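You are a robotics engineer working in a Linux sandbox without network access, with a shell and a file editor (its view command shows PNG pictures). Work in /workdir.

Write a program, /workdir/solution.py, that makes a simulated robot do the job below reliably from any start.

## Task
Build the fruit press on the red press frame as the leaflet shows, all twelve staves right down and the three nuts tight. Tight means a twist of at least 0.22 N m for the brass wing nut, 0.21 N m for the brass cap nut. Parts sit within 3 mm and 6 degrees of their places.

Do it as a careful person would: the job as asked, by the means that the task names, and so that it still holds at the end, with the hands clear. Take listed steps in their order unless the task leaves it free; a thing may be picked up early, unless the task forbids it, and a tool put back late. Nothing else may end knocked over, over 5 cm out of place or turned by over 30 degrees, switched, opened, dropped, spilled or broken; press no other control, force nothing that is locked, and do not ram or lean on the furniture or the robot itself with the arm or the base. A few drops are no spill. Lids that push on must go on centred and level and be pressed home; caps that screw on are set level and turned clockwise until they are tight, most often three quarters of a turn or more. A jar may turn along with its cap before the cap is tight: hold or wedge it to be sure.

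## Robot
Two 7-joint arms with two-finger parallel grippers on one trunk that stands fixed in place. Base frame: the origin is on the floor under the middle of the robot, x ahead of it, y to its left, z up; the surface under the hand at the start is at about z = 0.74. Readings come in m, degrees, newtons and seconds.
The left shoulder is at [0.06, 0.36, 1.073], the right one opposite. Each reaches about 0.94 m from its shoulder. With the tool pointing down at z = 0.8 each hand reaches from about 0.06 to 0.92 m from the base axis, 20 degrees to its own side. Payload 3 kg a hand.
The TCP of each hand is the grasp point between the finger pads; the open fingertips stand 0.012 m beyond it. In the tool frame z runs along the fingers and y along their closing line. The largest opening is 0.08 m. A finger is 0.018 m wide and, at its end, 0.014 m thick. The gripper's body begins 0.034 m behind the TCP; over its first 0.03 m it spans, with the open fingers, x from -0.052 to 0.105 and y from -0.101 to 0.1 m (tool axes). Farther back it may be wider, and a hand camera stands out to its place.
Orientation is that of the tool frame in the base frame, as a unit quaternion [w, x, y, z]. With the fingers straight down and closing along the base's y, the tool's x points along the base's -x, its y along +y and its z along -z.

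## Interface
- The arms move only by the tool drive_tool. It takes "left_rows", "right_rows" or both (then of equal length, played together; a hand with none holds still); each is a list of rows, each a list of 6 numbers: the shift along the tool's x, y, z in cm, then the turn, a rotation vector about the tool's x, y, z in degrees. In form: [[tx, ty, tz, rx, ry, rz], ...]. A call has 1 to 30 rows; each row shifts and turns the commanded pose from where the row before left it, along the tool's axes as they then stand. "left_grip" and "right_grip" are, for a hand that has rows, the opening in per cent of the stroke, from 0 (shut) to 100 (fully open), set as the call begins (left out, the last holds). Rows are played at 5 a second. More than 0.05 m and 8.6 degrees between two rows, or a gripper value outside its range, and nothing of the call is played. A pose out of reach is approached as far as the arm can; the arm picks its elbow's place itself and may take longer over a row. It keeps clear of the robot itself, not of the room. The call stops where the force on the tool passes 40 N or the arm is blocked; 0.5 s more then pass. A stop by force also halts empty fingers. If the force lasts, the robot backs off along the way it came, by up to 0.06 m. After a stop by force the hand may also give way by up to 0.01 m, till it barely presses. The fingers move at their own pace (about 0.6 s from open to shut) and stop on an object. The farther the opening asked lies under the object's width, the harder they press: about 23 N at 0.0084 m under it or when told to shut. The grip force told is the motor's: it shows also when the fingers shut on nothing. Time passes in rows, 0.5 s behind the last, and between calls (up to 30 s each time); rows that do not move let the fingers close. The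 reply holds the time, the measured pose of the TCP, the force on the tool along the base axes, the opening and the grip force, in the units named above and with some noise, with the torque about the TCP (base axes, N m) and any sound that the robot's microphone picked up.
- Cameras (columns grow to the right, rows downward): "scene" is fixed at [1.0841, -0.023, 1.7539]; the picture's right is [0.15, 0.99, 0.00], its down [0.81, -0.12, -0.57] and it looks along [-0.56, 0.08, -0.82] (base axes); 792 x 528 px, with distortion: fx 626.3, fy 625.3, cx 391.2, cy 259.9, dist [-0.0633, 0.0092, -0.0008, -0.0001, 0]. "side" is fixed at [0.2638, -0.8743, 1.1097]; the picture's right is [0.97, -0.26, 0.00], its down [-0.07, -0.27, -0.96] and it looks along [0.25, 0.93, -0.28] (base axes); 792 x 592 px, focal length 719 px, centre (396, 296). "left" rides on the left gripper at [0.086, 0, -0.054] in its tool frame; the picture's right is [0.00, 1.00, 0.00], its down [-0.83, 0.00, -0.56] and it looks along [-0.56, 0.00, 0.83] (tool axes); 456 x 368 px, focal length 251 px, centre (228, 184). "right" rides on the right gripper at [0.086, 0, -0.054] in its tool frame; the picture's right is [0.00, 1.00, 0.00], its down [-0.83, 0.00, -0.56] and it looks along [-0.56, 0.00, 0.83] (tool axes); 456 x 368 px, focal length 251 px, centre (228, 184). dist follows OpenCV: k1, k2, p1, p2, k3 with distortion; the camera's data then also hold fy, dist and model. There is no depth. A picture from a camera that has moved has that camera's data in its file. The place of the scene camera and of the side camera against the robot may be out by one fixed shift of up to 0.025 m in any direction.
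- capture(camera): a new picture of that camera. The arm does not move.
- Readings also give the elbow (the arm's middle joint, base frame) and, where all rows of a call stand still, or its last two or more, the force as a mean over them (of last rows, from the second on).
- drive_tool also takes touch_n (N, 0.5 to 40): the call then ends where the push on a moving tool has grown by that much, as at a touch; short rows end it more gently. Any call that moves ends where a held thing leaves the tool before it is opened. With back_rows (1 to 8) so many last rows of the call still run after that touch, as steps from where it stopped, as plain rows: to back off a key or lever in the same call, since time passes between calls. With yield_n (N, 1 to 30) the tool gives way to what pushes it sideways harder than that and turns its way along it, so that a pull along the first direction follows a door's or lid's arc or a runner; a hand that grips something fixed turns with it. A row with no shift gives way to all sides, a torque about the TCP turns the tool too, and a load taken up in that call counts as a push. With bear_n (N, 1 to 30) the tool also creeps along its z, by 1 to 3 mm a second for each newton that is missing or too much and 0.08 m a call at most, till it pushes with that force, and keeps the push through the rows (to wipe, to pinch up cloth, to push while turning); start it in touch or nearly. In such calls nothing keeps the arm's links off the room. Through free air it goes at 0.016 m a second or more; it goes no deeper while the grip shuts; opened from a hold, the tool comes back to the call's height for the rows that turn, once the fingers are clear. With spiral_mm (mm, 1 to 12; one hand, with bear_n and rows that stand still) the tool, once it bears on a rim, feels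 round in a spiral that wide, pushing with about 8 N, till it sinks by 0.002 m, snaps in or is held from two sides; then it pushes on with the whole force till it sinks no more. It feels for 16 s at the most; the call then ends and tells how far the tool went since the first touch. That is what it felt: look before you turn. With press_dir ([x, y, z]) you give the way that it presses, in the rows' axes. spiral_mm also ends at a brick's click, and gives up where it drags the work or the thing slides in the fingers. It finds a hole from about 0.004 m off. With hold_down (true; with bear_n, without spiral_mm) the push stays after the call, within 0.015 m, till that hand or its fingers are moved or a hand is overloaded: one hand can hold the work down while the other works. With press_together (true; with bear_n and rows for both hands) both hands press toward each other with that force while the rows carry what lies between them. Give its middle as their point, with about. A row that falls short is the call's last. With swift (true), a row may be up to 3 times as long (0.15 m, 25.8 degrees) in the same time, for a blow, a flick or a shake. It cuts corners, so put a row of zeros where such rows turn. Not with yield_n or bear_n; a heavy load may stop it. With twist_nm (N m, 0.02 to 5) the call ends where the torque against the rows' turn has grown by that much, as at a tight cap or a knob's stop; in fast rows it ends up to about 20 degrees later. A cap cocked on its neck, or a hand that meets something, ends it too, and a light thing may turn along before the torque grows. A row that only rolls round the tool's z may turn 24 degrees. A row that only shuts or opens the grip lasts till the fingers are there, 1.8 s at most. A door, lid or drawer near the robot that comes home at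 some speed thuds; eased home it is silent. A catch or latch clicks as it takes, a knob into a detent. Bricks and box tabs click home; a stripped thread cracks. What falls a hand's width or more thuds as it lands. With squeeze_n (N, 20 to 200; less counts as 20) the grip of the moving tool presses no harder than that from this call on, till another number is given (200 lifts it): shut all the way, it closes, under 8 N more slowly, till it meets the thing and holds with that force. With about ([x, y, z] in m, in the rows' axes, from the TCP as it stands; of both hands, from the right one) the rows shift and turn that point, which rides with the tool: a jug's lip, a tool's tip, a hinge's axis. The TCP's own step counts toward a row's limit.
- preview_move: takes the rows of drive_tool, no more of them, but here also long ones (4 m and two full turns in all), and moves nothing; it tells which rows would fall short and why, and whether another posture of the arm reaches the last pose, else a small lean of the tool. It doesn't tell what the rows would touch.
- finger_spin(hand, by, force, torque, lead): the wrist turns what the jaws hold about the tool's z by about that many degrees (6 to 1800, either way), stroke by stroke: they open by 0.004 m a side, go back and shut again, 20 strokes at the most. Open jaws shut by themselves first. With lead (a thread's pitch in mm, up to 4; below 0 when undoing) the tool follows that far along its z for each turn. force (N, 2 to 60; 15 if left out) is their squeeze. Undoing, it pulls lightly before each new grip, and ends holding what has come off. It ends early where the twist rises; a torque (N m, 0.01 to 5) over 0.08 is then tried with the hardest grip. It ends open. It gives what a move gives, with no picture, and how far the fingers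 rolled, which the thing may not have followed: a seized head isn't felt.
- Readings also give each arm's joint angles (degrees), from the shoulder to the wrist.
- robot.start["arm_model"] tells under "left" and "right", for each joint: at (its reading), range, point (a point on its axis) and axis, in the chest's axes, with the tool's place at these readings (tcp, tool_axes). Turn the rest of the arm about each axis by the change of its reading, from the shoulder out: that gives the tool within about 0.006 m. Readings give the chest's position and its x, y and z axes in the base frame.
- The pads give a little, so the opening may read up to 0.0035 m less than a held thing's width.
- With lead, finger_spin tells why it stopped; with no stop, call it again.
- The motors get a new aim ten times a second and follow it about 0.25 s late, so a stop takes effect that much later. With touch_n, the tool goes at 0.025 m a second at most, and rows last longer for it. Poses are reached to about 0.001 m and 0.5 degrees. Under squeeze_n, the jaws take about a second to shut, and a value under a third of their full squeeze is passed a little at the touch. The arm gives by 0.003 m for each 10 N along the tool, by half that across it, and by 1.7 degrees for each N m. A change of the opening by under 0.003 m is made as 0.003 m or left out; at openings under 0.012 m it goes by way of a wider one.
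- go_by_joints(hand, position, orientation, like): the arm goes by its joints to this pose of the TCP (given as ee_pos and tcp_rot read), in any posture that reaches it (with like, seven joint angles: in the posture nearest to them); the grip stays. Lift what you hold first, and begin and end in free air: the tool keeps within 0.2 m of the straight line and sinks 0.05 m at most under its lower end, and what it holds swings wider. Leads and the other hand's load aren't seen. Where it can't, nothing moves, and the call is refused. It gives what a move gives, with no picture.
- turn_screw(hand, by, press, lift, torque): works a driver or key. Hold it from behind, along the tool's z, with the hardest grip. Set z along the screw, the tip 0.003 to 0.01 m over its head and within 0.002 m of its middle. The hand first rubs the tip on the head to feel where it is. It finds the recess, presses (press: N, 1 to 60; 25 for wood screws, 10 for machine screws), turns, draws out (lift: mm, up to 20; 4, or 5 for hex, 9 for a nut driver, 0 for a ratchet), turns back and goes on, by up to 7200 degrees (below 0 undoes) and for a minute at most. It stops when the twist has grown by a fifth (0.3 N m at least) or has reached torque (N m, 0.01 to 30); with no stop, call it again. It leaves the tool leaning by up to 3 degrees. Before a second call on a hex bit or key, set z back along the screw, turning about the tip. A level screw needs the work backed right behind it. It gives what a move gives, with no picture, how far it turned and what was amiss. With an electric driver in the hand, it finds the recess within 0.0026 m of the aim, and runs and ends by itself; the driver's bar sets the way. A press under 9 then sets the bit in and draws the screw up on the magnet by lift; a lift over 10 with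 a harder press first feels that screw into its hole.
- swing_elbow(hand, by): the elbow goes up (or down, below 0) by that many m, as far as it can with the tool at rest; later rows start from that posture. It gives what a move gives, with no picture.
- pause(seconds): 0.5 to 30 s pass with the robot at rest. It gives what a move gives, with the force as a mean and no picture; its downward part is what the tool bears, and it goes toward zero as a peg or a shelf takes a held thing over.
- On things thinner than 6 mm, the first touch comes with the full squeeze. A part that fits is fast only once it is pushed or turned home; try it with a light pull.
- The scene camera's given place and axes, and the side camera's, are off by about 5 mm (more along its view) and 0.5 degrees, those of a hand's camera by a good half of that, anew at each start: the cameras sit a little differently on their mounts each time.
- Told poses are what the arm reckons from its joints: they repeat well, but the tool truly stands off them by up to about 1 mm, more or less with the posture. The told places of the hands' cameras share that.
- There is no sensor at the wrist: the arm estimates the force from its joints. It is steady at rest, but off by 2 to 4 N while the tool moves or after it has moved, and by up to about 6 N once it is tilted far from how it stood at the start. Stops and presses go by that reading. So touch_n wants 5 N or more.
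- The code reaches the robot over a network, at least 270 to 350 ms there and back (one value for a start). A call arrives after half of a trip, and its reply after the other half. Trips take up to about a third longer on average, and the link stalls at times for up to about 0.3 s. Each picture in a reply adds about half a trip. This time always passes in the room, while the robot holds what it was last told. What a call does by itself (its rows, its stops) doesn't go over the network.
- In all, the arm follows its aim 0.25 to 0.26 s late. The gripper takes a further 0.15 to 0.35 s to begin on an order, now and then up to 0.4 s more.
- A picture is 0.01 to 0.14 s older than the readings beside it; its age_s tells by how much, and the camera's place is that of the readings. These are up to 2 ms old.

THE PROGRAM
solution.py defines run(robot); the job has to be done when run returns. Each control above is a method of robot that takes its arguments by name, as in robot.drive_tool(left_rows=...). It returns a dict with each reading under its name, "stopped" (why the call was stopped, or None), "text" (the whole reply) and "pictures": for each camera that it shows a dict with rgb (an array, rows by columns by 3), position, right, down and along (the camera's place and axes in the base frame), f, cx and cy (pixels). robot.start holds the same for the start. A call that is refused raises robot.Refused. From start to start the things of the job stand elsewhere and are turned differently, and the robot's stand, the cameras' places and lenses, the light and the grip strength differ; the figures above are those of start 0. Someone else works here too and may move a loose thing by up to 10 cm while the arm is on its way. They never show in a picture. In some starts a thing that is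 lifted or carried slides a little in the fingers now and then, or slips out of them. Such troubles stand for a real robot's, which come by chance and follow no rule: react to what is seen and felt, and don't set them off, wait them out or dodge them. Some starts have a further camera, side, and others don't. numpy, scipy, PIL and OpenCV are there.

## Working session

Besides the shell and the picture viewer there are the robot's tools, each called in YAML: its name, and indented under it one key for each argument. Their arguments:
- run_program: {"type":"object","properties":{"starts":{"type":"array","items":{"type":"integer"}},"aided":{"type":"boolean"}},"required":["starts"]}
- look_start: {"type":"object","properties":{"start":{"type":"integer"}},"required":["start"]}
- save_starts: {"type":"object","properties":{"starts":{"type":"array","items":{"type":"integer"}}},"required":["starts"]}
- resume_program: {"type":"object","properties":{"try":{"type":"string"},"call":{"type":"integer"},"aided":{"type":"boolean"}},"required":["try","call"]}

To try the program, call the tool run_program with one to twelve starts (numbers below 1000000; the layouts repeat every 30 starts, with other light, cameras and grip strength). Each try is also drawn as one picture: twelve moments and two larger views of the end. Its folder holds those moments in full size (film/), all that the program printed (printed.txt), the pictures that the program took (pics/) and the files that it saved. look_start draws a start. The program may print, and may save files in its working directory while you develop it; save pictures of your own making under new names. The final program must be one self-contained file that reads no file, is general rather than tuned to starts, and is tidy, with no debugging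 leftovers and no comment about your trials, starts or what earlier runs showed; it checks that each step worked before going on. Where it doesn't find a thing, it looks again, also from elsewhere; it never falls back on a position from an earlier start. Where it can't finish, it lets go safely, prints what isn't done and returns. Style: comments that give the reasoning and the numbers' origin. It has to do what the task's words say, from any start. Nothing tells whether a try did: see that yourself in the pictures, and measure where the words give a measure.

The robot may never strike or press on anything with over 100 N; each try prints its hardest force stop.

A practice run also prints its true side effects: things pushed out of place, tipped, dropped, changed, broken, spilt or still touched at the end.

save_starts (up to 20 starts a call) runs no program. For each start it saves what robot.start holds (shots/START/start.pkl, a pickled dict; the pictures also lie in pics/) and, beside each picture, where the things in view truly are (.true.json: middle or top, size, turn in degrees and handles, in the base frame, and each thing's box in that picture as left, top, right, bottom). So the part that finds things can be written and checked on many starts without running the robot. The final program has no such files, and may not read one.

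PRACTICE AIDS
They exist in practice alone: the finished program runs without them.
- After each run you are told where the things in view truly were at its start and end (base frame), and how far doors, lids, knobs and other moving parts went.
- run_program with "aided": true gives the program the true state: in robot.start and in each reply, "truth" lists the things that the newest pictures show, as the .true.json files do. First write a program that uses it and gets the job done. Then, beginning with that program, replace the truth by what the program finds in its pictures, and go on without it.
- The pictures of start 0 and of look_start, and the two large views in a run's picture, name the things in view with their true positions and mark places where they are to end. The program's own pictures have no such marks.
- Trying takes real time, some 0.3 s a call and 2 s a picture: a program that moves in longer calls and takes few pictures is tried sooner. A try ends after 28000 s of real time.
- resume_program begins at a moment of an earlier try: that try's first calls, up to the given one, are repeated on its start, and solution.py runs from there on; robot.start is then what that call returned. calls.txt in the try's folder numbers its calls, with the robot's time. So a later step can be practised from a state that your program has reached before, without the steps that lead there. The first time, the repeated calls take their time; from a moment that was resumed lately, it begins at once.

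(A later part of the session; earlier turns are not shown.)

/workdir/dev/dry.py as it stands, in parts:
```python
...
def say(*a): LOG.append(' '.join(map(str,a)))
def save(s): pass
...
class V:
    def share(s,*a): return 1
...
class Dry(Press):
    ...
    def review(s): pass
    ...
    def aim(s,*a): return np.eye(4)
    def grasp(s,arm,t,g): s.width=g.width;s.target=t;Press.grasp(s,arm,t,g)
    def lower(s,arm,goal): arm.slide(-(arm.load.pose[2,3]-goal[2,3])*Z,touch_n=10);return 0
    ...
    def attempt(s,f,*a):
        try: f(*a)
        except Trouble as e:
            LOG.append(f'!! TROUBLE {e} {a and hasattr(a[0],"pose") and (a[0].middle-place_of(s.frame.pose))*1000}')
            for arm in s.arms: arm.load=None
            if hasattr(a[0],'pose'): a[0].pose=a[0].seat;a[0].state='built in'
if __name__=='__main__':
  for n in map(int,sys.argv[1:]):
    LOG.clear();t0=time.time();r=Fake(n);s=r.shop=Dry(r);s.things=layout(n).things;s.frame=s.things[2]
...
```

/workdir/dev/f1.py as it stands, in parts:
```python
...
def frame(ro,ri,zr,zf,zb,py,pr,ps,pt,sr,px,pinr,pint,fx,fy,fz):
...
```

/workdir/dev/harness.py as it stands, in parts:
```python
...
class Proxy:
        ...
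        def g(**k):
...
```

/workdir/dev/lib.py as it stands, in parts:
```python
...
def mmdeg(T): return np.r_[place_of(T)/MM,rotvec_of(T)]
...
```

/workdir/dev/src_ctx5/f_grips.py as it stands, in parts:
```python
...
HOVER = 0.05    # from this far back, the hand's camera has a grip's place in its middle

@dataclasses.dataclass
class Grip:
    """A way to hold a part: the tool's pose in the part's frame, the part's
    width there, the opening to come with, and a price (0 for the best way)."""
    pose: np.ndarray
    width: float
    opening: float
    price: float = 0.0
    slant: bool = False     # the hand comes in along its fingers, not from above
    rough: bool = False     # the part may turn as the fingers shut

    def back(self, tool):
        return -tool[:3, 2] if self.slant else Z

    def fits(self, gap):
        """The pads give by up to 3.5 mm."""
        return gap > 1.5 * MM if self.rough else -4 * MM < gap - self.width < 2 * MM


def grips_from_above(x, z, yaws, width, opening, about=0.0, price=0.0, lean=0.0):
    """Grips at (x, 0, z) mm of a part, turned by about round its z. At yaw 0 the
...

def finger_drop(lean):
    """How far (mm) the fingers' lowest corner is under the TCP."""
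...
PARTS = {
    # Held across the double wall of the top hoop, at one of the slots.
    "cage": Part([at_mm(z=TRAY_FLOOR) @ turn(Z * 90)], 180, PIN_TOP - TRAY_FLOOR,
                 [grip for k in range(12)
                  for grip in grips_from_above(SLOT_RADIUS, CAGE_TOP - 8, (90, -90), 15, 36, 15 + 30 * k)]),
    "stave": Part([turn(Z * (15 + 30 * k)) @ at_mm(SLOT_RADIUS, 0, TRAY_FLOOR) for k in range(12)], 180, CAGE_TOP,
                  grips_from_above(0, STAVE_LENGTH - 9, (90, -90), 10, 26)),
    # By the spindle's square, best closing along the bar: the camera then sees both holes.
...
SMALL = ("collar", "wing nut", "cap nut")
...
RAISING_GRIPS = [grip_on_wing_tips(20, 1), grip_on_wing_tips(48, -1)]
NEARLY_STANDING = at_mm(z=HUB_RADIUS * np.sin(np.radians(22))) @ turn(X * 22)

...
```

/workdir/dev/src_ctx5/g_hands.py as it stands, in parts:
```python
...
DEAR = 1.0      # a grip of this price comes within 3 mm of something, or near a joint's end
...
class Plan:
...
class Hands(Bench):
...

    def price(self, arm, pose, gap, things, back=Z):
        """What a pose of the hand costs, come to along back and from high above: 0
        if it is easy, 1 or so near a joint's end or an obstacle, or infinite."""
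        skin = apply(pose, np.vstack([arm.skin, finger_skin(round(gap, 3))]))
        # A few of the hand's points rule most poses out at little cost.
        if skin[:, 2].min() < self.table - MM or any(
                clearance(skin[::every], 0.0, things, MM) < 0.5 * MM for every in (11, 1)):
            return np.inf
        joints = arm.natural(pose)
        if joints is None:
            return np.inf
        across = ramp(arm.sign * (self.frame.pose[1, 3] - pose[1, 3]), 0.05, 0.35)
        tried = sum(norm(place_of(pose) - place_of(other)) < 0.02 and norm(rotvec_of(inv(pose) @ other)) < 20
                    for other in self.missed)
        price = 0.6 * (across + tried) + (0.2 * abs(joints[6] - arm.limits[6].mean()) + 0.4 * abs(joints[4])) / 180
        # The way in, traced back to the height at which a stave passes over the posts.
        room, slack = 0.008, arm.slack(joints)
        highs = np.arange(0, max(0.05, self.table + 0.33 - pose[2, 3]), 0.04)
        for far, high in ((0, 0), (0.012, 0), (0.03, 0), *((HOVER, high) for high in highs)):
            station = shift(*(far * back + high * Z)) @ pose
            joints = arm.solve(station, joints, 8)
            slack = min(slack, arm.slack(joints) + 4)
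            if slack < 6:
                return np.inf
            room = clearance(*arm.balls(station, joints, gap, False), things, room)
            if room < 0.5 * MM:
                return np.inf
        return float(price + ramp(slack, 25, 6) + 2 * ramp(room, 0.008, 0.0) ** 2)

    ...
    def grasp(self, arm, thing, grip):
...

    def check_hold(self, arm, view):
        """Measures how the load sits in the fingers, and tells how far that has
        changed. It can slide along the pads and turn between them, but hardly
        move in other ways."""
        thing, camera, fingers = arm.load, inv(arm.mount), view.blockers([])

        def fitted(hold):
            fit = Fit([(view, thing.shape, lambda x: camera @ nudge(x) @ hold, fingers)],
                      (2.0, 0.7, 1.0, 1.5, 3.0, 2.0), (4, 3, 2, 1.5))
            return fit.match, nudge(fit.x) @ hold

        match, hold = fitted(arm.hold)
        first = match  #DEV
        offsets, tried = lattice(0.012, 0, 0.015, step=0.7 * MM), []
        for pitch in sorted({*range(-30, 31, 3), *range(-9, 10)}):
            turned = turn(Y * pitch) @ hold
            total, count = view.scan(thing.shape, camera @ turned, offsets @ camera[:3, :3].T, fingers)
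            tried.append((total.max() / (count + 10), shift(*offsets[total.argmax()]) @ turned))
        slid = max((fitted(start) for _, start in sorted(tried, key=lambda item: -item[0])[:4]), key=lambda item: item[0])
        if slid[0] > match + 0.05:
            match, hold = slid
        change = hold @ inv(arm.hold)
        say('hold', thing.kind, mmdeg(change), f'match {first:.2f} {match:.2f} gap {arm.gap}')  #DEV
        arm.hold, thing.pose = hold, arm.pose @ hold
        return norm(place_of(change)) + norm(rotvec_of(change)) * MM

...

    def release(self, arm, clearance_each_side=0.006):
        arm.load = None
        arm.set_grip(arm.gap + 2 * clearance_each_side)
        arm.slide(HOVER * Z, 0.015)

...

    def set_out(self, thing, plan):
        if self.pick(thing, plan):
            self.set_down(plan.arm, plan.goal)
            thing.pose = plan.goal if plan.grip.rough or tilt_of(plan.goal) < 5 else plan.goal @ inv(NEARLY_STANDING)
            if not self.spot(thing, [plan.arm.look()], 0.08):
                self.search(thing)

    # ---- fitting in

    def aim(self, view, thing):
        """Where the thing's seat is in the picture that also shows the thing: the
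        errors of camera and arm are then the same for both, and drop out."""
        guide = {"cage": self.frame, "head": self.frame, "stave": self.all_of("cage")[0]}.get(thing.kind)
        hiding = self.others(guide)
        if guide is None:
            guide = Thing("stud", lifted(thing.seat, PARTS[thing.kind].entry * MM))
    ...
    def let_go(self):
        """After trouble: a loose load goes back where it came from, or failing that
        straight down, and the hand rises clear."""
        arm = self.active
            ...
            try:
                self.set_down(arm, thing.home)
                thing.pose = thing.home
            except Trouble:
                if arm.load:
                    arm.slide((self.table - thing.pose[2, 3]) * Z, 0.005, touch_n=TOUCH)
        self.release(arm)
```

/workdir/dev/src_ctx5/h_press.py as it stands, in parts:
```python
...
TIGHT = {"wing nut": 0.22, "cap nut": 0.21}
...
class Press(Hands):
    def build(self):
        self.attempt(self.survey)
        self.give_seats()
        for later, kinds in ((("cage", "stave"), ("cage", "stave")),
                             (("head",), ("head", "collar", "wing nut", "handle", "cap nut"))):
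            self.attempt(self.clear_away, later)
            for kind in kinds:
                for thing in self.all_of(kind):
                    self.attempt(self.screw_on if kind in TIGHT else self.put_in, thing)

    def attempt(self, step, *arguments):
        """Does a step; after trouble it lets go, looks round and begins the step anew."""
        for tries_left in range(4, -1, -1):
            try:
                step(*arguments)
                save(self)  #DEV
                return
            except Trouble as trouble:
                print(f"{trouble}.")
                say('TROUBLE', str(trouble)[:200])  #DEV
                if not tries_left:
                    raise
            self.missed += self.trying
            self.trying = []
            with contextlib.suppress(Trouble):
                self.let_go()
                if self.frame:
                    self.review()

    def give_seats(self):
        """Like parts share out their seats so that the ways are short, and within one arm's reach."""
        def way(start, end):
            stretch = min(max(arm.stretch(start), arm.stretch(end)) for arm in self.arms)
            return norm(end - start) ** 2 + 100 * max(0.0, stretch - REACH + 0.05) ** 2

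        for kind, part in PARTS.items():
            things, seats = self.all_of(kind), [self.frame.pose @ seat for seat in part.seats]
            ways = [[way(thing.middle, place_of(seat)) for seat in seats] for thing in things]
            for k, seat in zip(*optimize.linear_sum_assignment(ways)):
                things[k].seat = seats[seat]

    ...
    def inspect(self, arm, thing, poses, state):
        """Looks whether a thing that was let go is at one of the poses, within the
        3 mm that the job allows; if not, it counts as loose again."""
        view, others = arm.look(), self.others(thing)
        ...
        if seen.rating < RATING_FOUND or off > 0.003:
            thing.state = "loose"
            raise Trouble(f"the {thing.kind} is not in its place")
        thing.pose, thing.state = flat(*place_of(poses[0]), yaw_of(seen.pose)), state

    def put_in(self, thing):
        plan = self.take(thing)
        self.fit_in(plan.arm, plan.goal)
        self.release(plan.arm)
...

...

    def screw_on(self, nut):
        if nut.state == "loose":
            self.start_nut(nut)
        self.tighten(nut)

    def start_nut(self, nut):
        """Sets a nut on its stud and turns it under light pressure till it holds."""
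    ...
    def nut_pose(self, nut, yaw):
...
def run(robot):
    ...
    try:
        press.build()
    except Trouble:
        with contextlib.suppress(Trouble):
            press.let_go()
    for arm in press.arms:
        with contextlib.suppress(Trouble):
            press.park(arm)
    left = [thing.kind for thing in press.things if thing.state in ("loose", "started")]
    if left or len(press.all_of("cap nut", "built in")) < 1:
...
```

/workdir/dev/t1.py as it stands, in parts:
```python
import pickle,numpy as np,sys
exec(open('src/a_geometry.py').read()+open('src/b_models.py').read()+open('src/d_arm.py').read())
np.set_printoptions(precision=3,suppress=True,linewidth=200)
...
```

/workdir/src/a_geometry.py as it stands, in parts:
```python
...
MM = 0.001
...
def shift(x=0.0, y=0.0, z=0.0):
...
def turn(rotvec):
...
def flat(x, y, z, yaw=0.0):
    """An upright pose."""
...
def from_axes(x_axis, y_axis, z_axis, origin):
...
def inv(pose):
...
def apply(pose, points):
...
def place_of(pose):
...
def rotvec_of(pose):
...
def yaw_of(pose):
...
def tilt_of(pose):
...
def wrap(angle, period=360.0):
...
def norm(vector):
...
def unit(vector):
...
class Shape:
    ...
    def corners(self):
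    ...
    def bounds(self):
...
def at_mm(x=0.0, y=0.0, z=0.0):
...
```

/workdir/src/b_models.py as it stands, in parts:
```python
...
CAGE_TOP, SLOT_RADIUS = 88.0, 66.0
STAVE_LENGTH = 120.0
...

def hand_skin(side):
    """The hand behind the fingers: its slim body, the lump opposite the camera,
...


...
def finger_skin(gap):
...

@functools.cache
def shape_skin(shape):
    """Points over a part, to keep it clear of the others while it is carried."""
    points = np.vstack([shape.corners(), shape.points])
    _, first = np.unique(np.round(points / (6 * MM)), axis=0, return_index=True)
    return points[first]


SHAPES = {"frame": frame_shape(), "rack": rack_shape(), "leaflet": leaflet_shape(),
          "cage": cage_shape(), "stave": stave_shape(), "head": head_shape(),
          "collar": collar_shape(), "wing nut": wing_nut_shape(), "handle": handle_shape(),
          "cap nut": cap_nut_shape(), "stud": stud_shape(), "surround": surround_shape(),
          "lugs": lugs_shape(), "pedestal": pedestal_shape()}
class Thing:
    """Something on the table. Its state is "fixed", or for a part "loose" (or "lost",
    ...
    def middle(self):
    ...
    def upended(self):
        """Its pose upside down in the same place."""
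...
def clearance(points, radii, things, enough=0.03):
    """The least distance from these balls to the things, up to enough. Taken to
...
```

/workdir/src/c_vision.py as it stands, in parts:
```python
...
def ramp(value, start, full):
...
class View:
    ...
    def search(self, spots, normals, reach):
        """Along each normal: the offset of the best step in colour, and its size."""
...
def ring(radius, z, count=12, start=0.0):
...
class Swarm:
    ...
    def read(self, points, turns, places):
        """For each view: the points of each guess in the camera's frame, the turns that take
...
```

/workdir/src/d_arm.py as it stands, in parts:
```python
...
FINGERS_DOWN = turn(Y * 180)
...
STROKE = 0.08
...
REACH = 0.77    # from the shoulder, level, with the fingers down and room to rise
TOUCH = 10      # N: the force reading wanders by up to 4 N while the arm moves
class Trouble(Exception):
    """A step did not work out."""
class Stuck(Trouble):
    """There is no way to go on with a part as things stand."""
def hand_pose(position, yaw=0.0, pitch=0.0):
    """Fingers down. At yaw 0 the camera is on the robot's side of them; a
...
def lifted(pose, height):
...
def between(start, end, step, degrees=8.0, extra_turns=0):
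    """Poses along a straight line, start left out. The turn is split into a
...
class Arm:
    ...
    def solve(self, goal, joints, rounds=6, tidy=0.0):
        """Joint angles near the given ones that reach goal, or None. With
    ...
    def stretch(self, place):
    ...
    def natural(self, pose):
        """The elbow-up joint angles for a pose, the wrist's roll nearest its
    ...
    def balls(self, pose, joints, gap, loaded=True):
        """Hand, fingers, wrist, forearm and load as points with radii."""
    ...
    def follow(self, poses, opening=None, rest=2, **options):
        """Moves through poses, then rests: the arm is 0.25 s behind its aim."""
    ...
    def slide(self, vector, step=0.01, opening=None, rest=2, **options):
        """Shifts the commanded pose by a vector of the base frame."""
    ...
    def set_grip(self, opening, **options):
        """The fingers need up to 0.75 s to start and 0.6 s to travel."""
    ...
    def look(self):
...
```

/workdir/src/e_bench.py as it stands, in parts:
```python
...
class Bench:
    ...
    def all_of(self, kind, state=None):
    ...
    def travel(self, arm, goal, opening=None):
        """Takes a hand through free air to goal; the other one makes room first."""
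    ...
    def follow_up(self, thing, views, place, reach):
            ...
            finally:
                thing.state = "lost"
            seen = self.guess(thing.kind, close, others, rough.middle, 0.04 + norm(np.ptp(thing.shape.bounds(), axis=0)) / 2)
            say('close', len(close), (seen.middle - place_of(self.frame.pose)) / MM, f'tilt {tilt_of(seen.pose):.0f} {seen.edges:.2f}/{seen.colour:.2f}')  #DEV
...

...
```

```bash
cd /workdir; python - <<'E'
p='src/f_grips.py';s=open(p).read()
a=s.index('@dataclasses.dataclass\nclass Grip');b=s.index('    def fits(')
s=s[:a]+'''@dataclasses.dataclass
class Grip:
    """A way to hold a part: the tool's pose in the part's frame, the part's
    width there, the opening to come with, and a price (0 for the best way)."""
    pose: np.ndarray
    width: float
    opening: float
    price: float = 0.0
    slant: bool = False     # the hand comes in along its fingers, not from above
    rough: bool = False     # the part may turn as the fingers shut
    out: np.ndarray = None  # the shift that frees the part, if it can't leave as the hand came

    def back(self, tool):
        return -tool[:3, 2] if self.slant or abs(tool[2, 1]) > 0.1 else Z

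'''+s[b:]
s=s.replace('''                  grips_from_above(0, STAVE_LENGTH - 9, (90, -90), 10, 26)),''','''                  [grip for lean in (0, 20, -20) for grip in grips_from_above(
                      0, STAVE_LENGTH - 9, (90, -90), 10, 26, price=abs(lean) / 30, lean=lean)]),''')
a=s.index('NEARLY_STANDING =');
s=s[:a].rstrip('\n')+'''

# Where a large part can be pinched when it has fallen: the place, the line along which the
# fingers shut, and the width. A rod is given by its own line instead, and pinched across it.
FLATS = {"stave": [(Z * z, line, width) for z in (12, 35, 60, 85, 108) for line, width in ((X, 10), (Y, 26))],
         "cage": [(point + Z * z, unit(point), 15) for point in ring(SLOT_RADIUS, 0, 12, 15) for z in (7, 79)]}
RODS = {"handle": [(line * far + Z * 6, line, 12.4) for line in (X, -X, Y, -Y) for far in (30, 45)],
        "head": [(Z * z, Z, 14) for z in (95, 112)]}


def pinches(thing):
    """Grips on a large part as it lies, at any lean that keeps the hand off the part. The
    place is in the pads' middle, or else 4 mm from the fingers' lowest corner."""
    matrix, grips = thing.pose[:3, :3], []
    places = [(point, matrix @ line, width) for point, line, width in FLATS.get(thing.kind, [])]
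    places += [(point, np.cross(matrix @ line, Z), width) for point, line, width in RODS.get(thing.kind, [])]
    for (point, line, width), side, lean, shallow in itertools.product(
            places, (1, -1), (0, 20, -20, 36, -36, 44, -44, 50, -50, 56, -56), (False, True)):
        if norm(line) < 0.2 or abs(line[2]) > 0.7:
            continue
        line = side * unit(line)
        down = unit(line[2] * line - Z)
        sink = at_mm(z=4 - finger_drop(lean)) @ turn(Y * lean) if shallow else turn(Y * lean) @ at_mm(z=-3)
        tool = from_axes(np.cross(line, down), line, down, apply(thing.pose, point * MM)) @ sink
        opening = (width + 16) * MM
        hand = apply(tool, np.vstack([hand_skin(1), finger_skin(round(opening, 3))]))
        if clearance(hand, 0.0, [thing], 3 * MM) > 2 * MM:
            price = 0.2 + 0.15 * shallow + abs(lean) / 300 + abs(line[2]) / 2
            grips.append(Grip(inv(thing.pose) @ tool, width * MM, opening, price, True))
    return grips


@functools.lru_cache(maxsize=8)
def rough_grips(kind, up):
    """Every other way, aslant or by the pads' corners, to get hold of a small part whose
    own direction up points upward: those where the pads meet its widest spot squarely."""
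    rest = np.eye(4)
    rest[:3, :3] = Rotation.align_vectors([Z], [up])[0].as_matrix()
    outline = apply(rest, np.vstack([SHAPES[kind].points, SHAPES[kind].corners()]))
    under = np.r_[(outline.min(axis=0) + outline.max(axis=0))[:2] / 2, outline[:, 2].min()]
    rest, outline, grips = shift(*-under) @ rest, outline - under, []
    for yaw, lean, rise, ahead in itertools.product(range(0, 360, 10), (0, -10, 10, -20, 20, 34, 48), (1, 5, 12),
                                                    (0, -4, 4, -8, 8, -12, 12, -17, 17)):
        tool = turn(Z * yaw) @ hand_pose((ahead * MM, 0, (finger_drop(lean) + rise) * MM), 0, -lean)
        x, y, z = apply(inv(tool), outline).T / MM
        depth = np.minimum(8.7 - np.abs(x), np.minimum(11.0 - z, z + 5.5))      # inside the pads' outline
        near = depth > -3
        if not near.any():
            continue
        ends = [near & (y > y[near].max() - 0.25), near & (y < y[near].min() + 0.25)]
        margin, width = min(depth[end].max() for end in ends), np.ptp(y[near])
        skew = max(max(values[a].min() - values[b].max() for a, b in (ends, ends[::-1])) for values in (x, z))
        if margin > 1.2 and skew < 0.25 * width and width > 3:
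            pose = inv(rest) @ tool @ at_mm(y=(y.min() + y.max()) / 2)
            price = float(0.3 + 0.8 * ramp(margin, 4, 1) + abs(lean) / 200 + ramp(skew, 0, 0.5 * width))
            grips += [Grip(pose, width * MM, (np.ptp(y) + 6) * MM, price + 0.1 * slant, slant, True)
                      for slant in ((False, True) if lean > 10 else (False,))]
    return grips


def all_grips(thing):
    """Every way to get hold of a part as it lies."""
    grips = RAISING_GRIPS if thing.on_its_side else PARTS[thing.kind].grips
    return grips + (rough_grips(thing.kind, tuple(np.round(thing.pose[2, :3], 2))) if thing.kind in SMALL else pinches(thing))


@functools.cache
def hand_drops():
    """For each lean of the hand: the lean, the way up in the tool's frame, and how high the TCP
    has to be so that the fingers clear the table by 1 mm and the rest of the hand by 4."""
    leans = np.arange(-54, 55, 2)
    ups = np.array([hand_pose(Z, 0, -lean)[2, :3] for lean in leans])
    return leans, ups, np.maximum((finger_drop(leans) + 1) * MM, 4 * MM - (hand_skin(1) @ ups.T).min(axis=0))


def landing(kind, hold):
    """How a part in the hand is best put on the table at the origin: the price of what then
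    remains to be done (0 once it will stand, 1 for each further swing), and its pose.
    A stave stands only if it is plumb; the other parts right themselves from 22 degrees."""
    leans, ups, drops = hand_drops()
    heights = apply(hold, shape_skin(SHAPES[kind])) @ ups.T
    aloft = np.maximum(0, drops + heights.min(axis=0))
    tilts = np.degrees(np.arccos(np.clip(ups @ hold[:3, 2], -1, 1)))
    tilts = np.minimum(tilts, 180 - tilts) if kind in REVERSIBLE else tilts
    prices = np.where(tilts < (3 if kind == "stave" else 23), tilts / (130 if kind in SMALL else 30),
                      0.8 + (tilts > 115) + np.abs(tilts - 90) / 150 + np.ptp(heights, axis=0) / 0.3 * (kind == "cage"))
    best = np.argmin(prices + np.abs(leans) / 110 * (prices < 0.8) + np.abs(leans) / 300 * (prices >= 0.8)
                     + aloft / 0.01 + 9 * (aloft > 0.005))
    pose = hand_pose(Z, 0, -leans[best]) @ hold
    if tilts[best] < 3:
        up = np.sign(pose[2, 2]) * pose[:3, 2]
        pose = turn(np.degrees(np.cross(up, Z))) @ pose
    put = Thing(kind, pose)
    return prices[best] + aloft[best] / 0.01, shift(*-put.middle[:2], aloft[best] - put.skin[:, 2].min()) @ pose
'''
open(p,'w').write(s)

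p='src/b_models.py';s=open(p).read()
s=s.replace('''def hand_skin(side):''','''@functools.cache
def hand_skin(side):''')
s=s.replace('''    _, first = np.unique(np.round(points / (6 * MM)), axis=0, return_index=True)
''','''    _, first = np.unique(np.round(points / (1.5 * shape.step * MM)), axis=0, return_index=True)
''') if False else s
open(p,'w').write(s)

p='src/g_hands.py';s=open(p).read()
a=s.index('    def price(');b=s.index('    def check_hold(')
s=s[:a]+'''    def price(self, arm, pose, gap, things, back=Z, out=None):
        """What a pose of the hand costs, come to along back and from high above, and left by
        the shift out: 0 if it is easy, 1 or so near a joint's end or an obstacle, or infinite."""
        skin = apply(pose, np.vstack([arm.skin, finger_skin(round(gap, 3))]))
        # A few of the hand's points rule most poses out at little cost.
        if pose[2, 2] > -0.45 or skin[:, 2].min() < self.table - MM or any(
                clearance(skin[::every], 0.0, things, MM) < 0.5 * MM for every in (11, 1)):
            return np.inf
        start = arm.natural(pose)
        if start is None:
            return np.inf
        across = ramp(arm.sign * (self.frame.pose[1, 3] - pose[1, 3]), 0.05, 0.35)
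        tried = sum(norm(place_of(pose) - place_of(other)) < 0.02 and norm(rotvec_of(inv(pose) @ other)) < 20
                    for other in self.missed)
        price = 0.6 * (across + tried) + (0.2 * abs(start[6] - arm.limits[6].mean()) + 0.4 * abs(start[4])) / 180
        # Each way is traced up to the height at which a stave passes over the posts.
        room, slack = 0.008, arm.slack(start)
        highs = np.arange(0.04, max(0.05, self.table + 0.33 - pose[2, 3]), 0.04)
        for way in [HOVER * back] + ([] if out is None else [out]):
            joints = start
            for move in [way * share for share in np.linspace(0, 1, int(norm(way) / 0.015) + 2)] + [way + high * Z for high in highs]:
                station = shift(*move) @ pose
                joints = arm.solve(station, joints, 8)
                slack = min(slack, arm.slack(joints) + 4)
                if slack < 6:
                    return np.inf
                room = clearance(*arm.balls(station, joints, gap, False), things, room)
                if room < 0.5 * MM:
                    return np.inf
        return float(price + ramp(slack, 25, 6) + 2 * ramp(room, 0.008, 0.0) ** 2)

    def passes(self, thing, things, *ways):
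        """Whether a thing can be shifted by these ways in turn without running into the others."""
        skin = thing.skin
        least = min(clearance(skin, 0.0, things, 2 * MM), 2 * MM) - MM
        for way in ways:
            if clearance(np.vstack(np.linspace(skin, skin + way, int(norm(way) / 0.005) + 2)), 0.0, things, 2 * MM) < least:
                return False
            skin = skin + way
        return True

    def ways_out(self, thing, things):
        """The shortest few shifts that free a part, if it can't be lifted straight up."""
        if thing.kind == "stave" and 3 < tilt_of(thing.pose) < 40:      # it may lean in a slot
            return [0.04 * thing.pose[:3, 2]]
        if self.passes(thing, things, 0.2 * Z):
            return []
        ways = (way for far in (10, 20, 40, 70, 100) for rise in (3, far) for way in ring(far, rise) * MM)
        return list(itertools.islice((way for way in ways if self.passes(thing, things, way, 0.2 * Z)), 3))

    def picks(self, thing, grips, things):
        """Yields (price, arm, grip) for the ways to take a thing, the cheap ones first.
        Dear grips are only worked out when the cheaper ones are used up."""
        ways, waiting = self.ways_out(thing, things), []
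        if ways and all(grip.out is None for grip in grips):
            # Failing all else the part is just pulled, and may work itself free.
            grips = ([dataclasses.replace(grip, out=way) for grip in grips for way in ways]
                     + [dataclasses.replace(grip, price=grip.price + 2 * DEAR) for grip in grips])
        for grip in sorted(grips, key=lambda grip: grip.price):
            while waiting and waiting[0][0] < grip.price + 0.3:
                yield waiting.pop(0)
            tool = thing.pose @ grip.pose
            for arm in self.arms:
                price = grip.price + self.price(arm, tool, grip.opening, things, grip.back(tool), grip.out)
                if price < np.inf:
                    waiting.append((price + 0.15 * (arm is not self.active), arm, grip))
            waiting.sort(key=lambda pick: pick[0])
        yield from waiting

    def effort(self, thing, things):
        """The price of taking a thing from among these things, in whatever way."""
        return next(self.picks(thing, all_grips(thing), things), [np.inf])[0]

    def plan(self, thing, grips, goals_for):
        """A cheap choice of arm, grip and goal, or None. goals_for(grip) gives poses with their prices."""
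        things, known, best = self.others(thing), {}, None
        for first, arm, grip in self.picks(thing, grips, things):
            if (best and (first > best.total or len(known) > 120)) or len(known) > 1500:
                break
            for goal, extra in goals_for(grip):
                tool = goal @ grip.pose
                key = arm.side, grip.slant, tuple(np.round(tool, 3).ravel())
                if key not in known:
                    known[key] = self.price(arm, tool, grip.width + 0.01, things, grip.back(tool), HOVER * Z if grip.slant else None)
                if first + known[key] + extra < (best.total if best else np.inf):
                    best = Plan(arm, grip, goal, first, first + known[key] + extra)
        return best

    def free_spots(self, thing):
        """Bare places beyond the racks, two on each side, from which an arm can take
        the thing to its seat. The table's edge is 0.25 m before the frame."""
        able = [arm for arm in self.arms if arm.stretch(place_of(thing.seat)) < REACH]
        radius, spots = norm(np.ptp(thing.shape.bounds(), axis=0)) / 2, []
        for side in (1, -1):
            rated = []
            for x, y in itertools.product(np.arange(-0.17, 0.14, 0.05), (0.33, 0.38, 0.43, 0.48, 0.53)):
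                place = apply(self.frame.pose, (x, side * y, 0))
                room = clearance(np.array([place + 0.005 * Z]), 0.0, self.others(thing), radius + 0.09)
                # An arm is most at ease 0.45 m from its shoulder.
                strain = min((abs(arm.stretch(place) - 0.45) for arm in able), default=1.0)
                if (room > radius + 0.01 and x - radius > -0.22 and strain < REACH - 0.47
                        and (norm(place - thing.middle) > 0.06 or not thing.upright)):
                    rated.append((0.3 * strain - room + 0.1 * y, place))
            spots += [place for _, place in sorted(rated, key=lambda item: item[0])[:2]]
        return spots

    def plan_setting_out(self, thing):
        """A plan that puts a part on a bare place, where it is easily taken again,
        and swings it toward upright on the way."""
        spots, others = self.free_spots(thing), self.others(thing)
        now = 0.8 * (not thing.upright) + (tilt_of(thing.pose) > 115)
        grips = []
        for grip in all_grips(thing):
            left = landing(thing.kind, inv(grip.pose))[0]
            grips.append(dataclasses.replace(grip, price=grip.price + left + 0.3 * (grip.rough and left < now)))

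        @functools.cache
        def next_swing(k, heading):
            """A part put on its side is taken again by a hand that leans over its top."""
            tool = hand_pose(spots[k] + 0.04 * Z, heading, -48)
            return min(1.0, *(self.price(arm, tool, 0.04, others, -tool[:3, 2]) for arm in self.arms))

        def goals_for(grip):
            left, pose = landing(thing.kind, inv(grip.pose))
            for k, yaw in itertools.product(range(len(spots)), range(0, 360, 45)):
                goal = flat(*spots[k], yaw) @ pose
                heading = 15 * round(np.degrees(np.arctan2(goal[1, 2], goal[0, 2])) / 15)
                yield goal, (left >= 0.8 and next_swing(k, heading)) + 0.3 * norm(spots[k] - thing.middle)

        return self.plan(thing, grips, goals_for)

    def plan_pushing(self, thing):
        """A plan that pushes a part with the shut fingers to where there is more room over it."""
        things, skin, grips = self.others(thing), thing.skin, []

        def room(way):
            over = thing.middle + way + np.outer((0.04, 0.08, 0.14, 0.2), Z)
            return np.mean([clearance(point[None], 0.0, things, 0.13) for point in over])

        headings = np.arange(0, 360, 90 if thing.kind == "stave" else 30)
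        for heading in headings + np.degrees(np.arctan2(thing.pose[1, 2], thing.pose[0, 2])):
            along, ways = turn(Z * heading)[:3, 0], []
            for far in np.arange(0.02, 0.15, 0.02):
                if not self.passes(thing, things, MM * Z, far * along) or thing.middle[0] + far * along[0] < self.frame.pose[0, 3] - 0.19:
                    break
                ways += [(room(far * along) - room(0 * along), far)]
            depths = (skin - thing.middle) @ along
            rear = thing.middle + depths.min() * along
            rear[2] = max(self.table, skin[depths < depths.min() + 0.01, 2].min())
            for (gain, far), yaw, lean in itertools.product(ways, (0, 90, 180, 270), (0, -20, 20, 34, 48)):
                tool = hand_pose(rear + (finger_drop(lean) + 1.5) * MM * Z, heading + yaw, -lean)
                fingers = apply(tool, finger_skin(0.0))
                gap = ((fingers[fingers[:, 2] < skin[:, 2].max() + 0.003] - rear) @ along).max(initial=0.0) + 0.004
                if gain > 0.008:
                    grips.append(Grip(inv(thing.pose) @ shift(*-gap * along) @ tool, 0.0, 0.0, 3 - 30 * gain + 2 * far + abs(lean) / 200,
                                      slant=lean > 20, out=(far + 0.004) * along))
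        for price, arm, grip in self.picks(thing, grips, things):
            return Plan(arm, grip, shift(*grip.out - 0.004 * unit(grip.out)) @ thing.pose, price, price)
        return None

    # ---- taking

    def take(self, thing):
        """Gets a part into a hand, held so that it can go to its seat; gives the plan. A part
        that lies badly is first set out, and one that can't be gripped is first pushed."""
        part = PARTS[thing.kind]
        goals = [(thing.seat @ turn(Z * yaw), 0.0) for yaw in range(0, 360, part.period)]
        for _ in range(12):
            plan = self.plan(thing, part.grips, lambda grip: goals)
            if plan and plan.first < (DEAR if thing.kind in SMALL or not thing.upright else 3 * DEAR):
                detour = None
            else:
                detour = self.plan_setting_out(thing)
            if plan and not (detour and detour.first + 0.3 < plan.first):
                if self.pick(thing, plan):
                    return plan
            elif not (detour and detour.first < 3.5 * DEAR) and (push := self.plan_pushing(thing)):
                self.push(thing, push)
            elif detour:
                self.set_out(thing, detour)
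            else:
                raise Stuck(f"no hand can take the {thing.kind} to its seat")
        raise Trouble(f"the {thing.kind} could not be got ready")

    def approach(self, thing, plan):
        """Looks from close by, then brings the fingers to the thing; False if it is not
        where the plan had it, so that a new plan is needed."""
        arm, grip = plan.arm, plan.grip
        planned = thing.pose @ grip.pose
        self.trying = [planned]
        say('pick' if grip.opening else 'push', thing.kind, arm.side, f'{plan.first:.2f}/{plan.total:.2f} rough {grip.rough} slant {grip.slant} lean {180 - tilt_of(planned):.0f} yaw {yaw_of(planned @ FINGERS_DOWN):.0f} -> {yaw_of(plan.goal @ grip.pose @ FINGERS_DOWN):.0f} tilt {tilt_of(thing.pose):.0f} -> {tilt_of(plan.goal):.0f}', '' if grip.out is None else grip.out / MM)  #DEV
        self.travel(arm, shift(*grip.back(planned) * HOVER) @ planned, grip.opening)
        view, before = arm.look(), thing.pose
        if view.share(thing, self.others(thing)) > 0.3 and not self.spot(thing, [view], 0.15):
            self.search(thing)
            return False
        # A part that looks the same after a turn may have been sighted turned; only its place counts then.
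        tool = thing.pose @ grip.pose
        if thing.kind == "collar" and tilt_of(inv(before) @ thing.pose) < 8:
            thing.pose = shift(*(place_of(thing.pose) - place_of(before))) @ before
            tool = thing.pose @ grip.pose
        moved, back = inv(planned) @ tool, grip.back(tool)
        if (norm(place_of(moved)) > 0.006 or norm(rotvec_of(moved)) > 8
                or self.price(arm, tool, grip.opening, self.others(thing), back, grip.out) > plan.first + DEAR):
            return False
        arm.follow(between(arm.pose, shift(*back * 0.03) @ tool, 0.01, 4.0), rest=1)
        arm.follow(between(arm.pose, tool, 0.005), touch_n=TOUCH)
        if norm(place_of(inv(arm.pose) @ tool)) > 0.002:
            say('missed', place_of(inv(arm.pose) @ tool) / MM, arm.force, arm.stopped)  #DEV
            arm.slide(back * HOVER, 0.012)
            raise Trouble(f"the fingers met something on their way to the {thing.kind}")
        return True

    def pick(self, thing, plan):
        """Grips a thing and lifts it; False if a new plan is needed."""
        if not self.approach(thing, plan):
            return False
        arm, grip = plan.arm, plan.grip
        miss, back = place_of(inv(arm.pose) @ thing.pose @ grip.pose), grip.back(arm.pose)
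        arm.set_grip(0.0)
        say('grasp', miss / MM, 'gap', arm.gap, f'of {grip.width:.4f}', arm.force, arm.reply[arm.side + '_grasp_force'])  #DEV
        if not grip.fits(arm.gap):
            arm.set_grip(grip.opening)
            arm.slide(back * HOVER, 0.012)
            raise Trouble(f"the {thing.kind} could not be gripped")
        # The shutting fingers have centred the part between them.
        arm.load, arm.hold, arm.held_gap = thing, shift(miss[0], 0, miss[2]) @ inv(grip.pose), arm.gap
        thing.home = thing.pose
        if grip.out is not None:
            arm.slide(grip.out, 0.006, rest=1)
        else:
            arm.slide(back * (HOVER if grip.slant else 0.03), 0.012, rest=0)
        return True

    def push(self, thing, plan):
        if self.approach(thing, plan):
            arm = plan.arm
            arm.slide(plan.grip.out, 0.005, touch_n=TOUCH)
            say('pushed', arm.force, arm.stopped)  #DEV
            arm.slide(-0.004 * unit(plan.grip.out), rest=0)
            arm.slide(HOVER * Z, 0.012)
            self.missed += self.trying
            thing.pose = plan.goal
            self.search(thing)

'''+s[b:]
a=s.index('    def release(');b=s.index('    # ---- fitting in')
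s=s[:a]+'''    def release(self, arm, clearance_each_side=0.006, back=Z):
        arm.load = None
        arm.set_grip(min(STROKE, arm.gap + 2 * clearance_each_side))
        arm.slide(HOVER * back, 0.015)

    def set_down(self, arm, goal, back=Z):
        """Lets the load go at a pose on the table or in a rack."""
        thing, tool = arm.load, goal @ inv(arm.hold)
        self.travel(arm, lifted(tool, HOVER))
        arm.follow(between(arm.pose, lifted(tool, 0.02), 0.01) + between(lifted(tool, 0.02), lifted(tool, 0.5 * MM), 0.004), touch_n=TOUCH)
        say('set down', mmdeg(inv(tool) @ arm.pose)[:3], arm.force, arm.stopped)  #DEV
        if arm.pose[2, 3] - tool[2, 3] > 0.012:
            raise Trouble(f"something is in the way of the {thing.kind}")
        self.release(arm, 0.009, back)

    def set_out(self, thing, plan):
        """Takes a part to its bare place. There a look shows how it sits in the fingers by now."""
        if not self.pick(thing, plan):
            return
        arm, grip = plan.arm, plan.grip
        spot = plan.goal @ inv(landing(thing.kind, inv(grip.pose))[1])
        self.travel(arm, lifted(plan.goal @ grip.pose, HOVER))
        self.check_hold(arm, arm.look())
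        left, pose = landing(thing.kind, arm.hold)
        say('landing', round(left, 2), f'tilt {tilt_of(pose):.0f} lean {180 - tilt_of(pose @ inv(arm.hold)):.0f}')  #DEV
        self.set_down(arm, spot @ pose, grip.back(spot @ pose @ inv(arm.hold)))
        if thing.kind in REVERSIBLE and tilt_of(thing.pose) > 90:
            thing.pose = thing.upended()
        if left < 0.8:
            thing.pose = flat(*thing.pose[:2, 3], self.table, yaw_of(thing.pose))
        if not self.spot(thing, [arm.look()], 0.08):
            self.search(thing)

'''+s[b:]
s=s.replace('''            try:
                self.set_down(arm, thing.home)
                thing.pose = thing.home
            except Trouble:
                if arm.load:
                    arm.slide((self.table - thing.pose[2, 3]) * Z, 0.005, touch_n=TOUCH)
''','''            try:
                self.set_down(arm, thing.home)
                thing.pose = thing.home
            except Trouble:
                if arm.load:
                    arm.slide((self.table - thing.skin[:, 2].min()) * Z, 0.005, touch_n=TOUCH)
                    thing.state = "lost"
''')
open(p,'w').write(s)

p='src/h_press.py';s=open(p).read()
a=s.index('    def build(');b=s.index('    def give_seats(')
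s=s[:a]+'''    def build(self):
        if not self.attempt(self.survey):
            return
        self.give_seats()
        for later, kinds in ((("cage", "stave"), ("cage", "stave")),
                             (("head",), ("head", "collar", "wing nut", "handle", "cap nut"))):
            self.attempt(self.clear_away, later)
            for kind in kinds:
                # A part that can't be got at now may be once its like are out of the way.
                waiting = self.all_of(kind)
                for _ in range(2):
                    waiting = [thing for thing in waiting
                               if not self.attempt(self.screw_on if kind in TIGHT else self.put_in, thing)]
                if waiting:
                    return

    def attempt(self, step, *arguments):
        """Does a step, and tells whether it got done. After trouble it lets
        go, looks round and begins the step anew, unless it is stuck again."""
        patience = 8
        while patience > 0:
            try:
                step(*arguments)
                save(self)  #DEV
                return True
            except Trouble as trouble:
                print(f"Trouble: {trouble}.")
                say('TROUBLE', str(trouble)[:200])  #DEV
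                save(self)  #DEV
                patience -= 4 if isinstance(trouble, Stuck) else 1
            self.missed += self.trying
            self.trying = []
            with contextlib.suppress(Trouble):
                self.let_go()
            with contextlib.suppress(Trouble):
                if self.frame:
                    self.review()
            save(self)  #DEV
        return False

'''+s[b:]
s=s.replace('''        3 mm that the job allows; if not, it counts as loose again."""''','''        3 mm that the job allows; if not, it counts as lost."""''')
s=s.replace('''            thing.state = "loose"
            raise''','''            thing.state = "lost"
            raise''')
s=s.replace('''    def put_in(self, thing):
        plan = self.take(thing)
''','''    def fell_in(self, thing):
        """Whether a part turns out to be in a free seat of its kind; if so, it keeps that one."""
        for other in self.all_of(thing.kind, "loose"):
            off = inv(other.seat) @ thing.pose
            if norm(place_of(off)) < 0.003 and tilt_of(off) < 5 and abs(wrap(yaw_of(off), PARTS[thing.kind].period)) < 8:
                thing.seat, other.seat, thing.state = other.seat, thing.seat, "built in"
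                return True
        return False

    def put_in(self, thing):
        if thing.state == "lost":
            self.search(thing)
        if self.fell_in(thing):
            return
        plan = self.take(thing)
''')
s=s.replace('''    def screw_on(self, nut):
        if nut.state == "loose":''','''    def screw_on(self, nut):
        if nut.state == "lost":
            self.search(nut)
        if nut.arm and norm(place_of(nut.pose) - place_of(self.nut_pose(nut, 0))) < 0.005:
            nut.state = "started"
        if nut.state == "loose":''')
a=s.index('    try:\n        press.build()');b=s.index('    for arm in press.arms:')
s=s[:a]+'    press.build()\n'+s[b:]
s=s.replace('''thing.state in ("loose", "started")]''','''thing.state not in ("fixed", "built in")]''')
open(p,'w').write(s)
E
python - <<'E'
p='/workdir/dev/dry.py';s=open(p).read()
s=s.replace("    def grasp(s,arm,t,g): s.width=g.width;s.target=t;Press.grasp(s,arm,t,g)","    def approach(s,t,p): s.width=p.grip.width;s.target=t;return Press.approach(s,t,p)\n    def search(s,t,*a): t.state='loose'")
s=s.replace("        try: f(*a)\n","        try: f(*a);return True\n").replace("a[0].state='built in'\n","a[0].state='built in'\n            return True\n")
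open(p,'w').write(s)
E
export OMP_NUM_THREADS=1; time (python dev/dry.py 22 2 9 1 > /tmp/o1 2>&1 &  python dev/dry.py 15 13 8 27 > /tmp/o2 2>&1; wait); cat /tmp/o1 /tmp/o2
```

```text
22 cpu 55 sim 632 picks 23 stave|1.35/1.42|20 stave|1.35/1.47|20 stave|1.35/1.57|20 stave|1.08/1.25|20 head|0.81/0.89|0 collar|0.68/0.85|0|R collar|0.79/0.88|20|R wing|1.19/1.49|48|R
2 cpu 67 sim 698 picks 25 collar|2.09/2.21|34|R collar|1.15/1.30|10|R wing|1.33/1.50|0|R
9 cpu 88 sim 708 picks 25 stave|0.98/1.02|0 stave|1.07/1.24|20 collar|0.80/1.02|20|R wing|1.78/2.12|0|R wing|1.12/1.22|0|R wing|1.43/1.61|48|R
1 cpu 30 sim 576 picks 21 stave|1.25/1.89|20 stave|1.07/1.24|20
15 cpu 100 sim 866 picks 34 collar|2.00/2.23|48|R|S wing|1.66/2.04|10|R stave|0.98/1.12|0 wing|1.36/1.47|0|R wing|1.16/1.23|0|R wing|1.16/1.23|0|R wing|1.16/1.23|0|R wing|1.16/1.23|0|R wing|1.16/1.23|0|R wing|1.16/1.23|0|R wing|1.16/1.23|0|R wing|1.16/1.23|0|R wing|1.16/1.23|0|R wing|1.16/1.23|0|R wing|1.16/1.23|0|R wing|1.33/1.47|34|R !! TROUBLE the wing nut could not be got ready [ 30.    430.      8.971]
13 cpu 140 sim 689 picks 25 collar|0.68/0.80|10|R wing|1.29/1.65|0|R wing|1.39/1.84|10|R handle|1.28/1.33|15 cap|1.02/1.04|0
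8 cpu 69 sim 817 picks 33 collar|1.71/1.78|20|R wing|1.46/1.64|10|R wing|1.17/1.24|0|R wing|1.16/1.23|0|R wing|1.16/1.23|0|R wing|1.16/1.23|0|R wing|1.16/1.23|0|R wing|1.16/1.23|0|R wing|1.16/1.23|0|R wing|1.16/1.23|0|R wing|1.16/1.23|0|R wing|1.16/1.23|0|R wing|1.16/1.23|0|R !! TROUBLE the wing nut could not be got ready [ -70.    -330.       8.971]
27 cpu 47 sim 658 picks 24 stave|0.98/1.11|0 collar|1.01/1.20|48|R|S collar|0.62/0.74|10|R wing|1.58/2.10|34|R
real	5m58.299s
user	9m24.850s
sys	0m0.508s
```

```bash
cd /workdir; cat > /tmp/a.py <<'E'
exec(open('/workdir/dev/lib.py').read())
for g in RAISING_GRIPS:
    p,pose=landing('wing nut',inv(g.pose));print(p,tilt_of(pose),180-tilt_of(pose@g.pose),place_of(pose@g.pose)*1000)
l,u,d=hand_drops();print(dict(zip(l[::3].tolist(),(d[::3]*1000).round(1).tolist())))
E
python /tmp/a.py; grep "wing" /tmp/dry8.txt | grep "pick\|landing" | head -8;  grep -A3 "pick wing" /tmp/dry8.txt | tail -8
```

```text
0.16923076923076935 22.000000000000014 48.0 [ 4.891  0.    19.152]
0.16923076923076907 21.99999999999998 19.99999999999997 [-3.986  0.    22.147]
{-54: 69.2, -48: 59.4, -42: 48.9, -36: 38.0, -30: 26.7, -24: 15.9, -18: 15.5, -12: 14.9, -6: 14.2, 0: 13.3, 6: 14.2, 12: 14.9, 18: 15.5, 24: 15.9, 30: 16.2, 36: 16.2, 42: 16.2, 48: 15.9, 54: 19.6}
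pick wing nut right 1.46/1.64 rough True slant False lean 10 yaw 47 -> 90 tilt 90 -> 90 
pick wing nut right 1.17/1.24 rough True slant False lean 0 yaw 40 -> 45 tilt 90 -> 90 
pick wing nut right 1.16/1.23 rough True slant False lean 0 yaw 45 -> 45 tilt 90 -> 90 
pick wing nut right 1.16/1.23 rough True slant False lean 0 yaw 45 -> 45 tilt 90 -> 90 
pick wing nut right 1.16/1.23 rough True slant False lean 0 yaw 45 -> 45 tilt 90 -> 90 
pick wing nut right 1.16/1.23 rough True slant False lean 0 yaw 45 -> 45 tilt 90 -> 90 
pick wing nut right 1.16/1.23 rough True slant False lean 0 yaw 45 -> 45 tilt 90 -> 90 
pick wing nut right 1.16/1.23 rough True slant False lean 0 yaw 45 -> 45 tilt 90 -> 90 
pick wing nut right 0.75/1.00 rough False slant False lean 48 yaw 59 -> 45 tilt 90 -> 22 
grasp [ 0. -0. -0.] gap 0.0412 of 0.0412 [0. 0. 0.] 0.0
landing 0.17 tilt 22 lean 20
set down [-0.171 -0.    -0.47 ] [0. 0. 0.] None
pick wing nut right 0.10/1.38 rough False slant False lean 0 yaw 135 -> 90 tilt 0 -> 0 
grasp [-0. -0. -0.] gap 0.017 of 0.0170 [0. 0. 0.] 0.0
pick handle left 0.26/0.30 rough False slant False lean 0 yaw -51 -> -45 tilt 0 -> 0 
grasp [ 0.  0. -0.] gap 0.0396 of 0.0396 [0. 0. 0.] 0.0
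```

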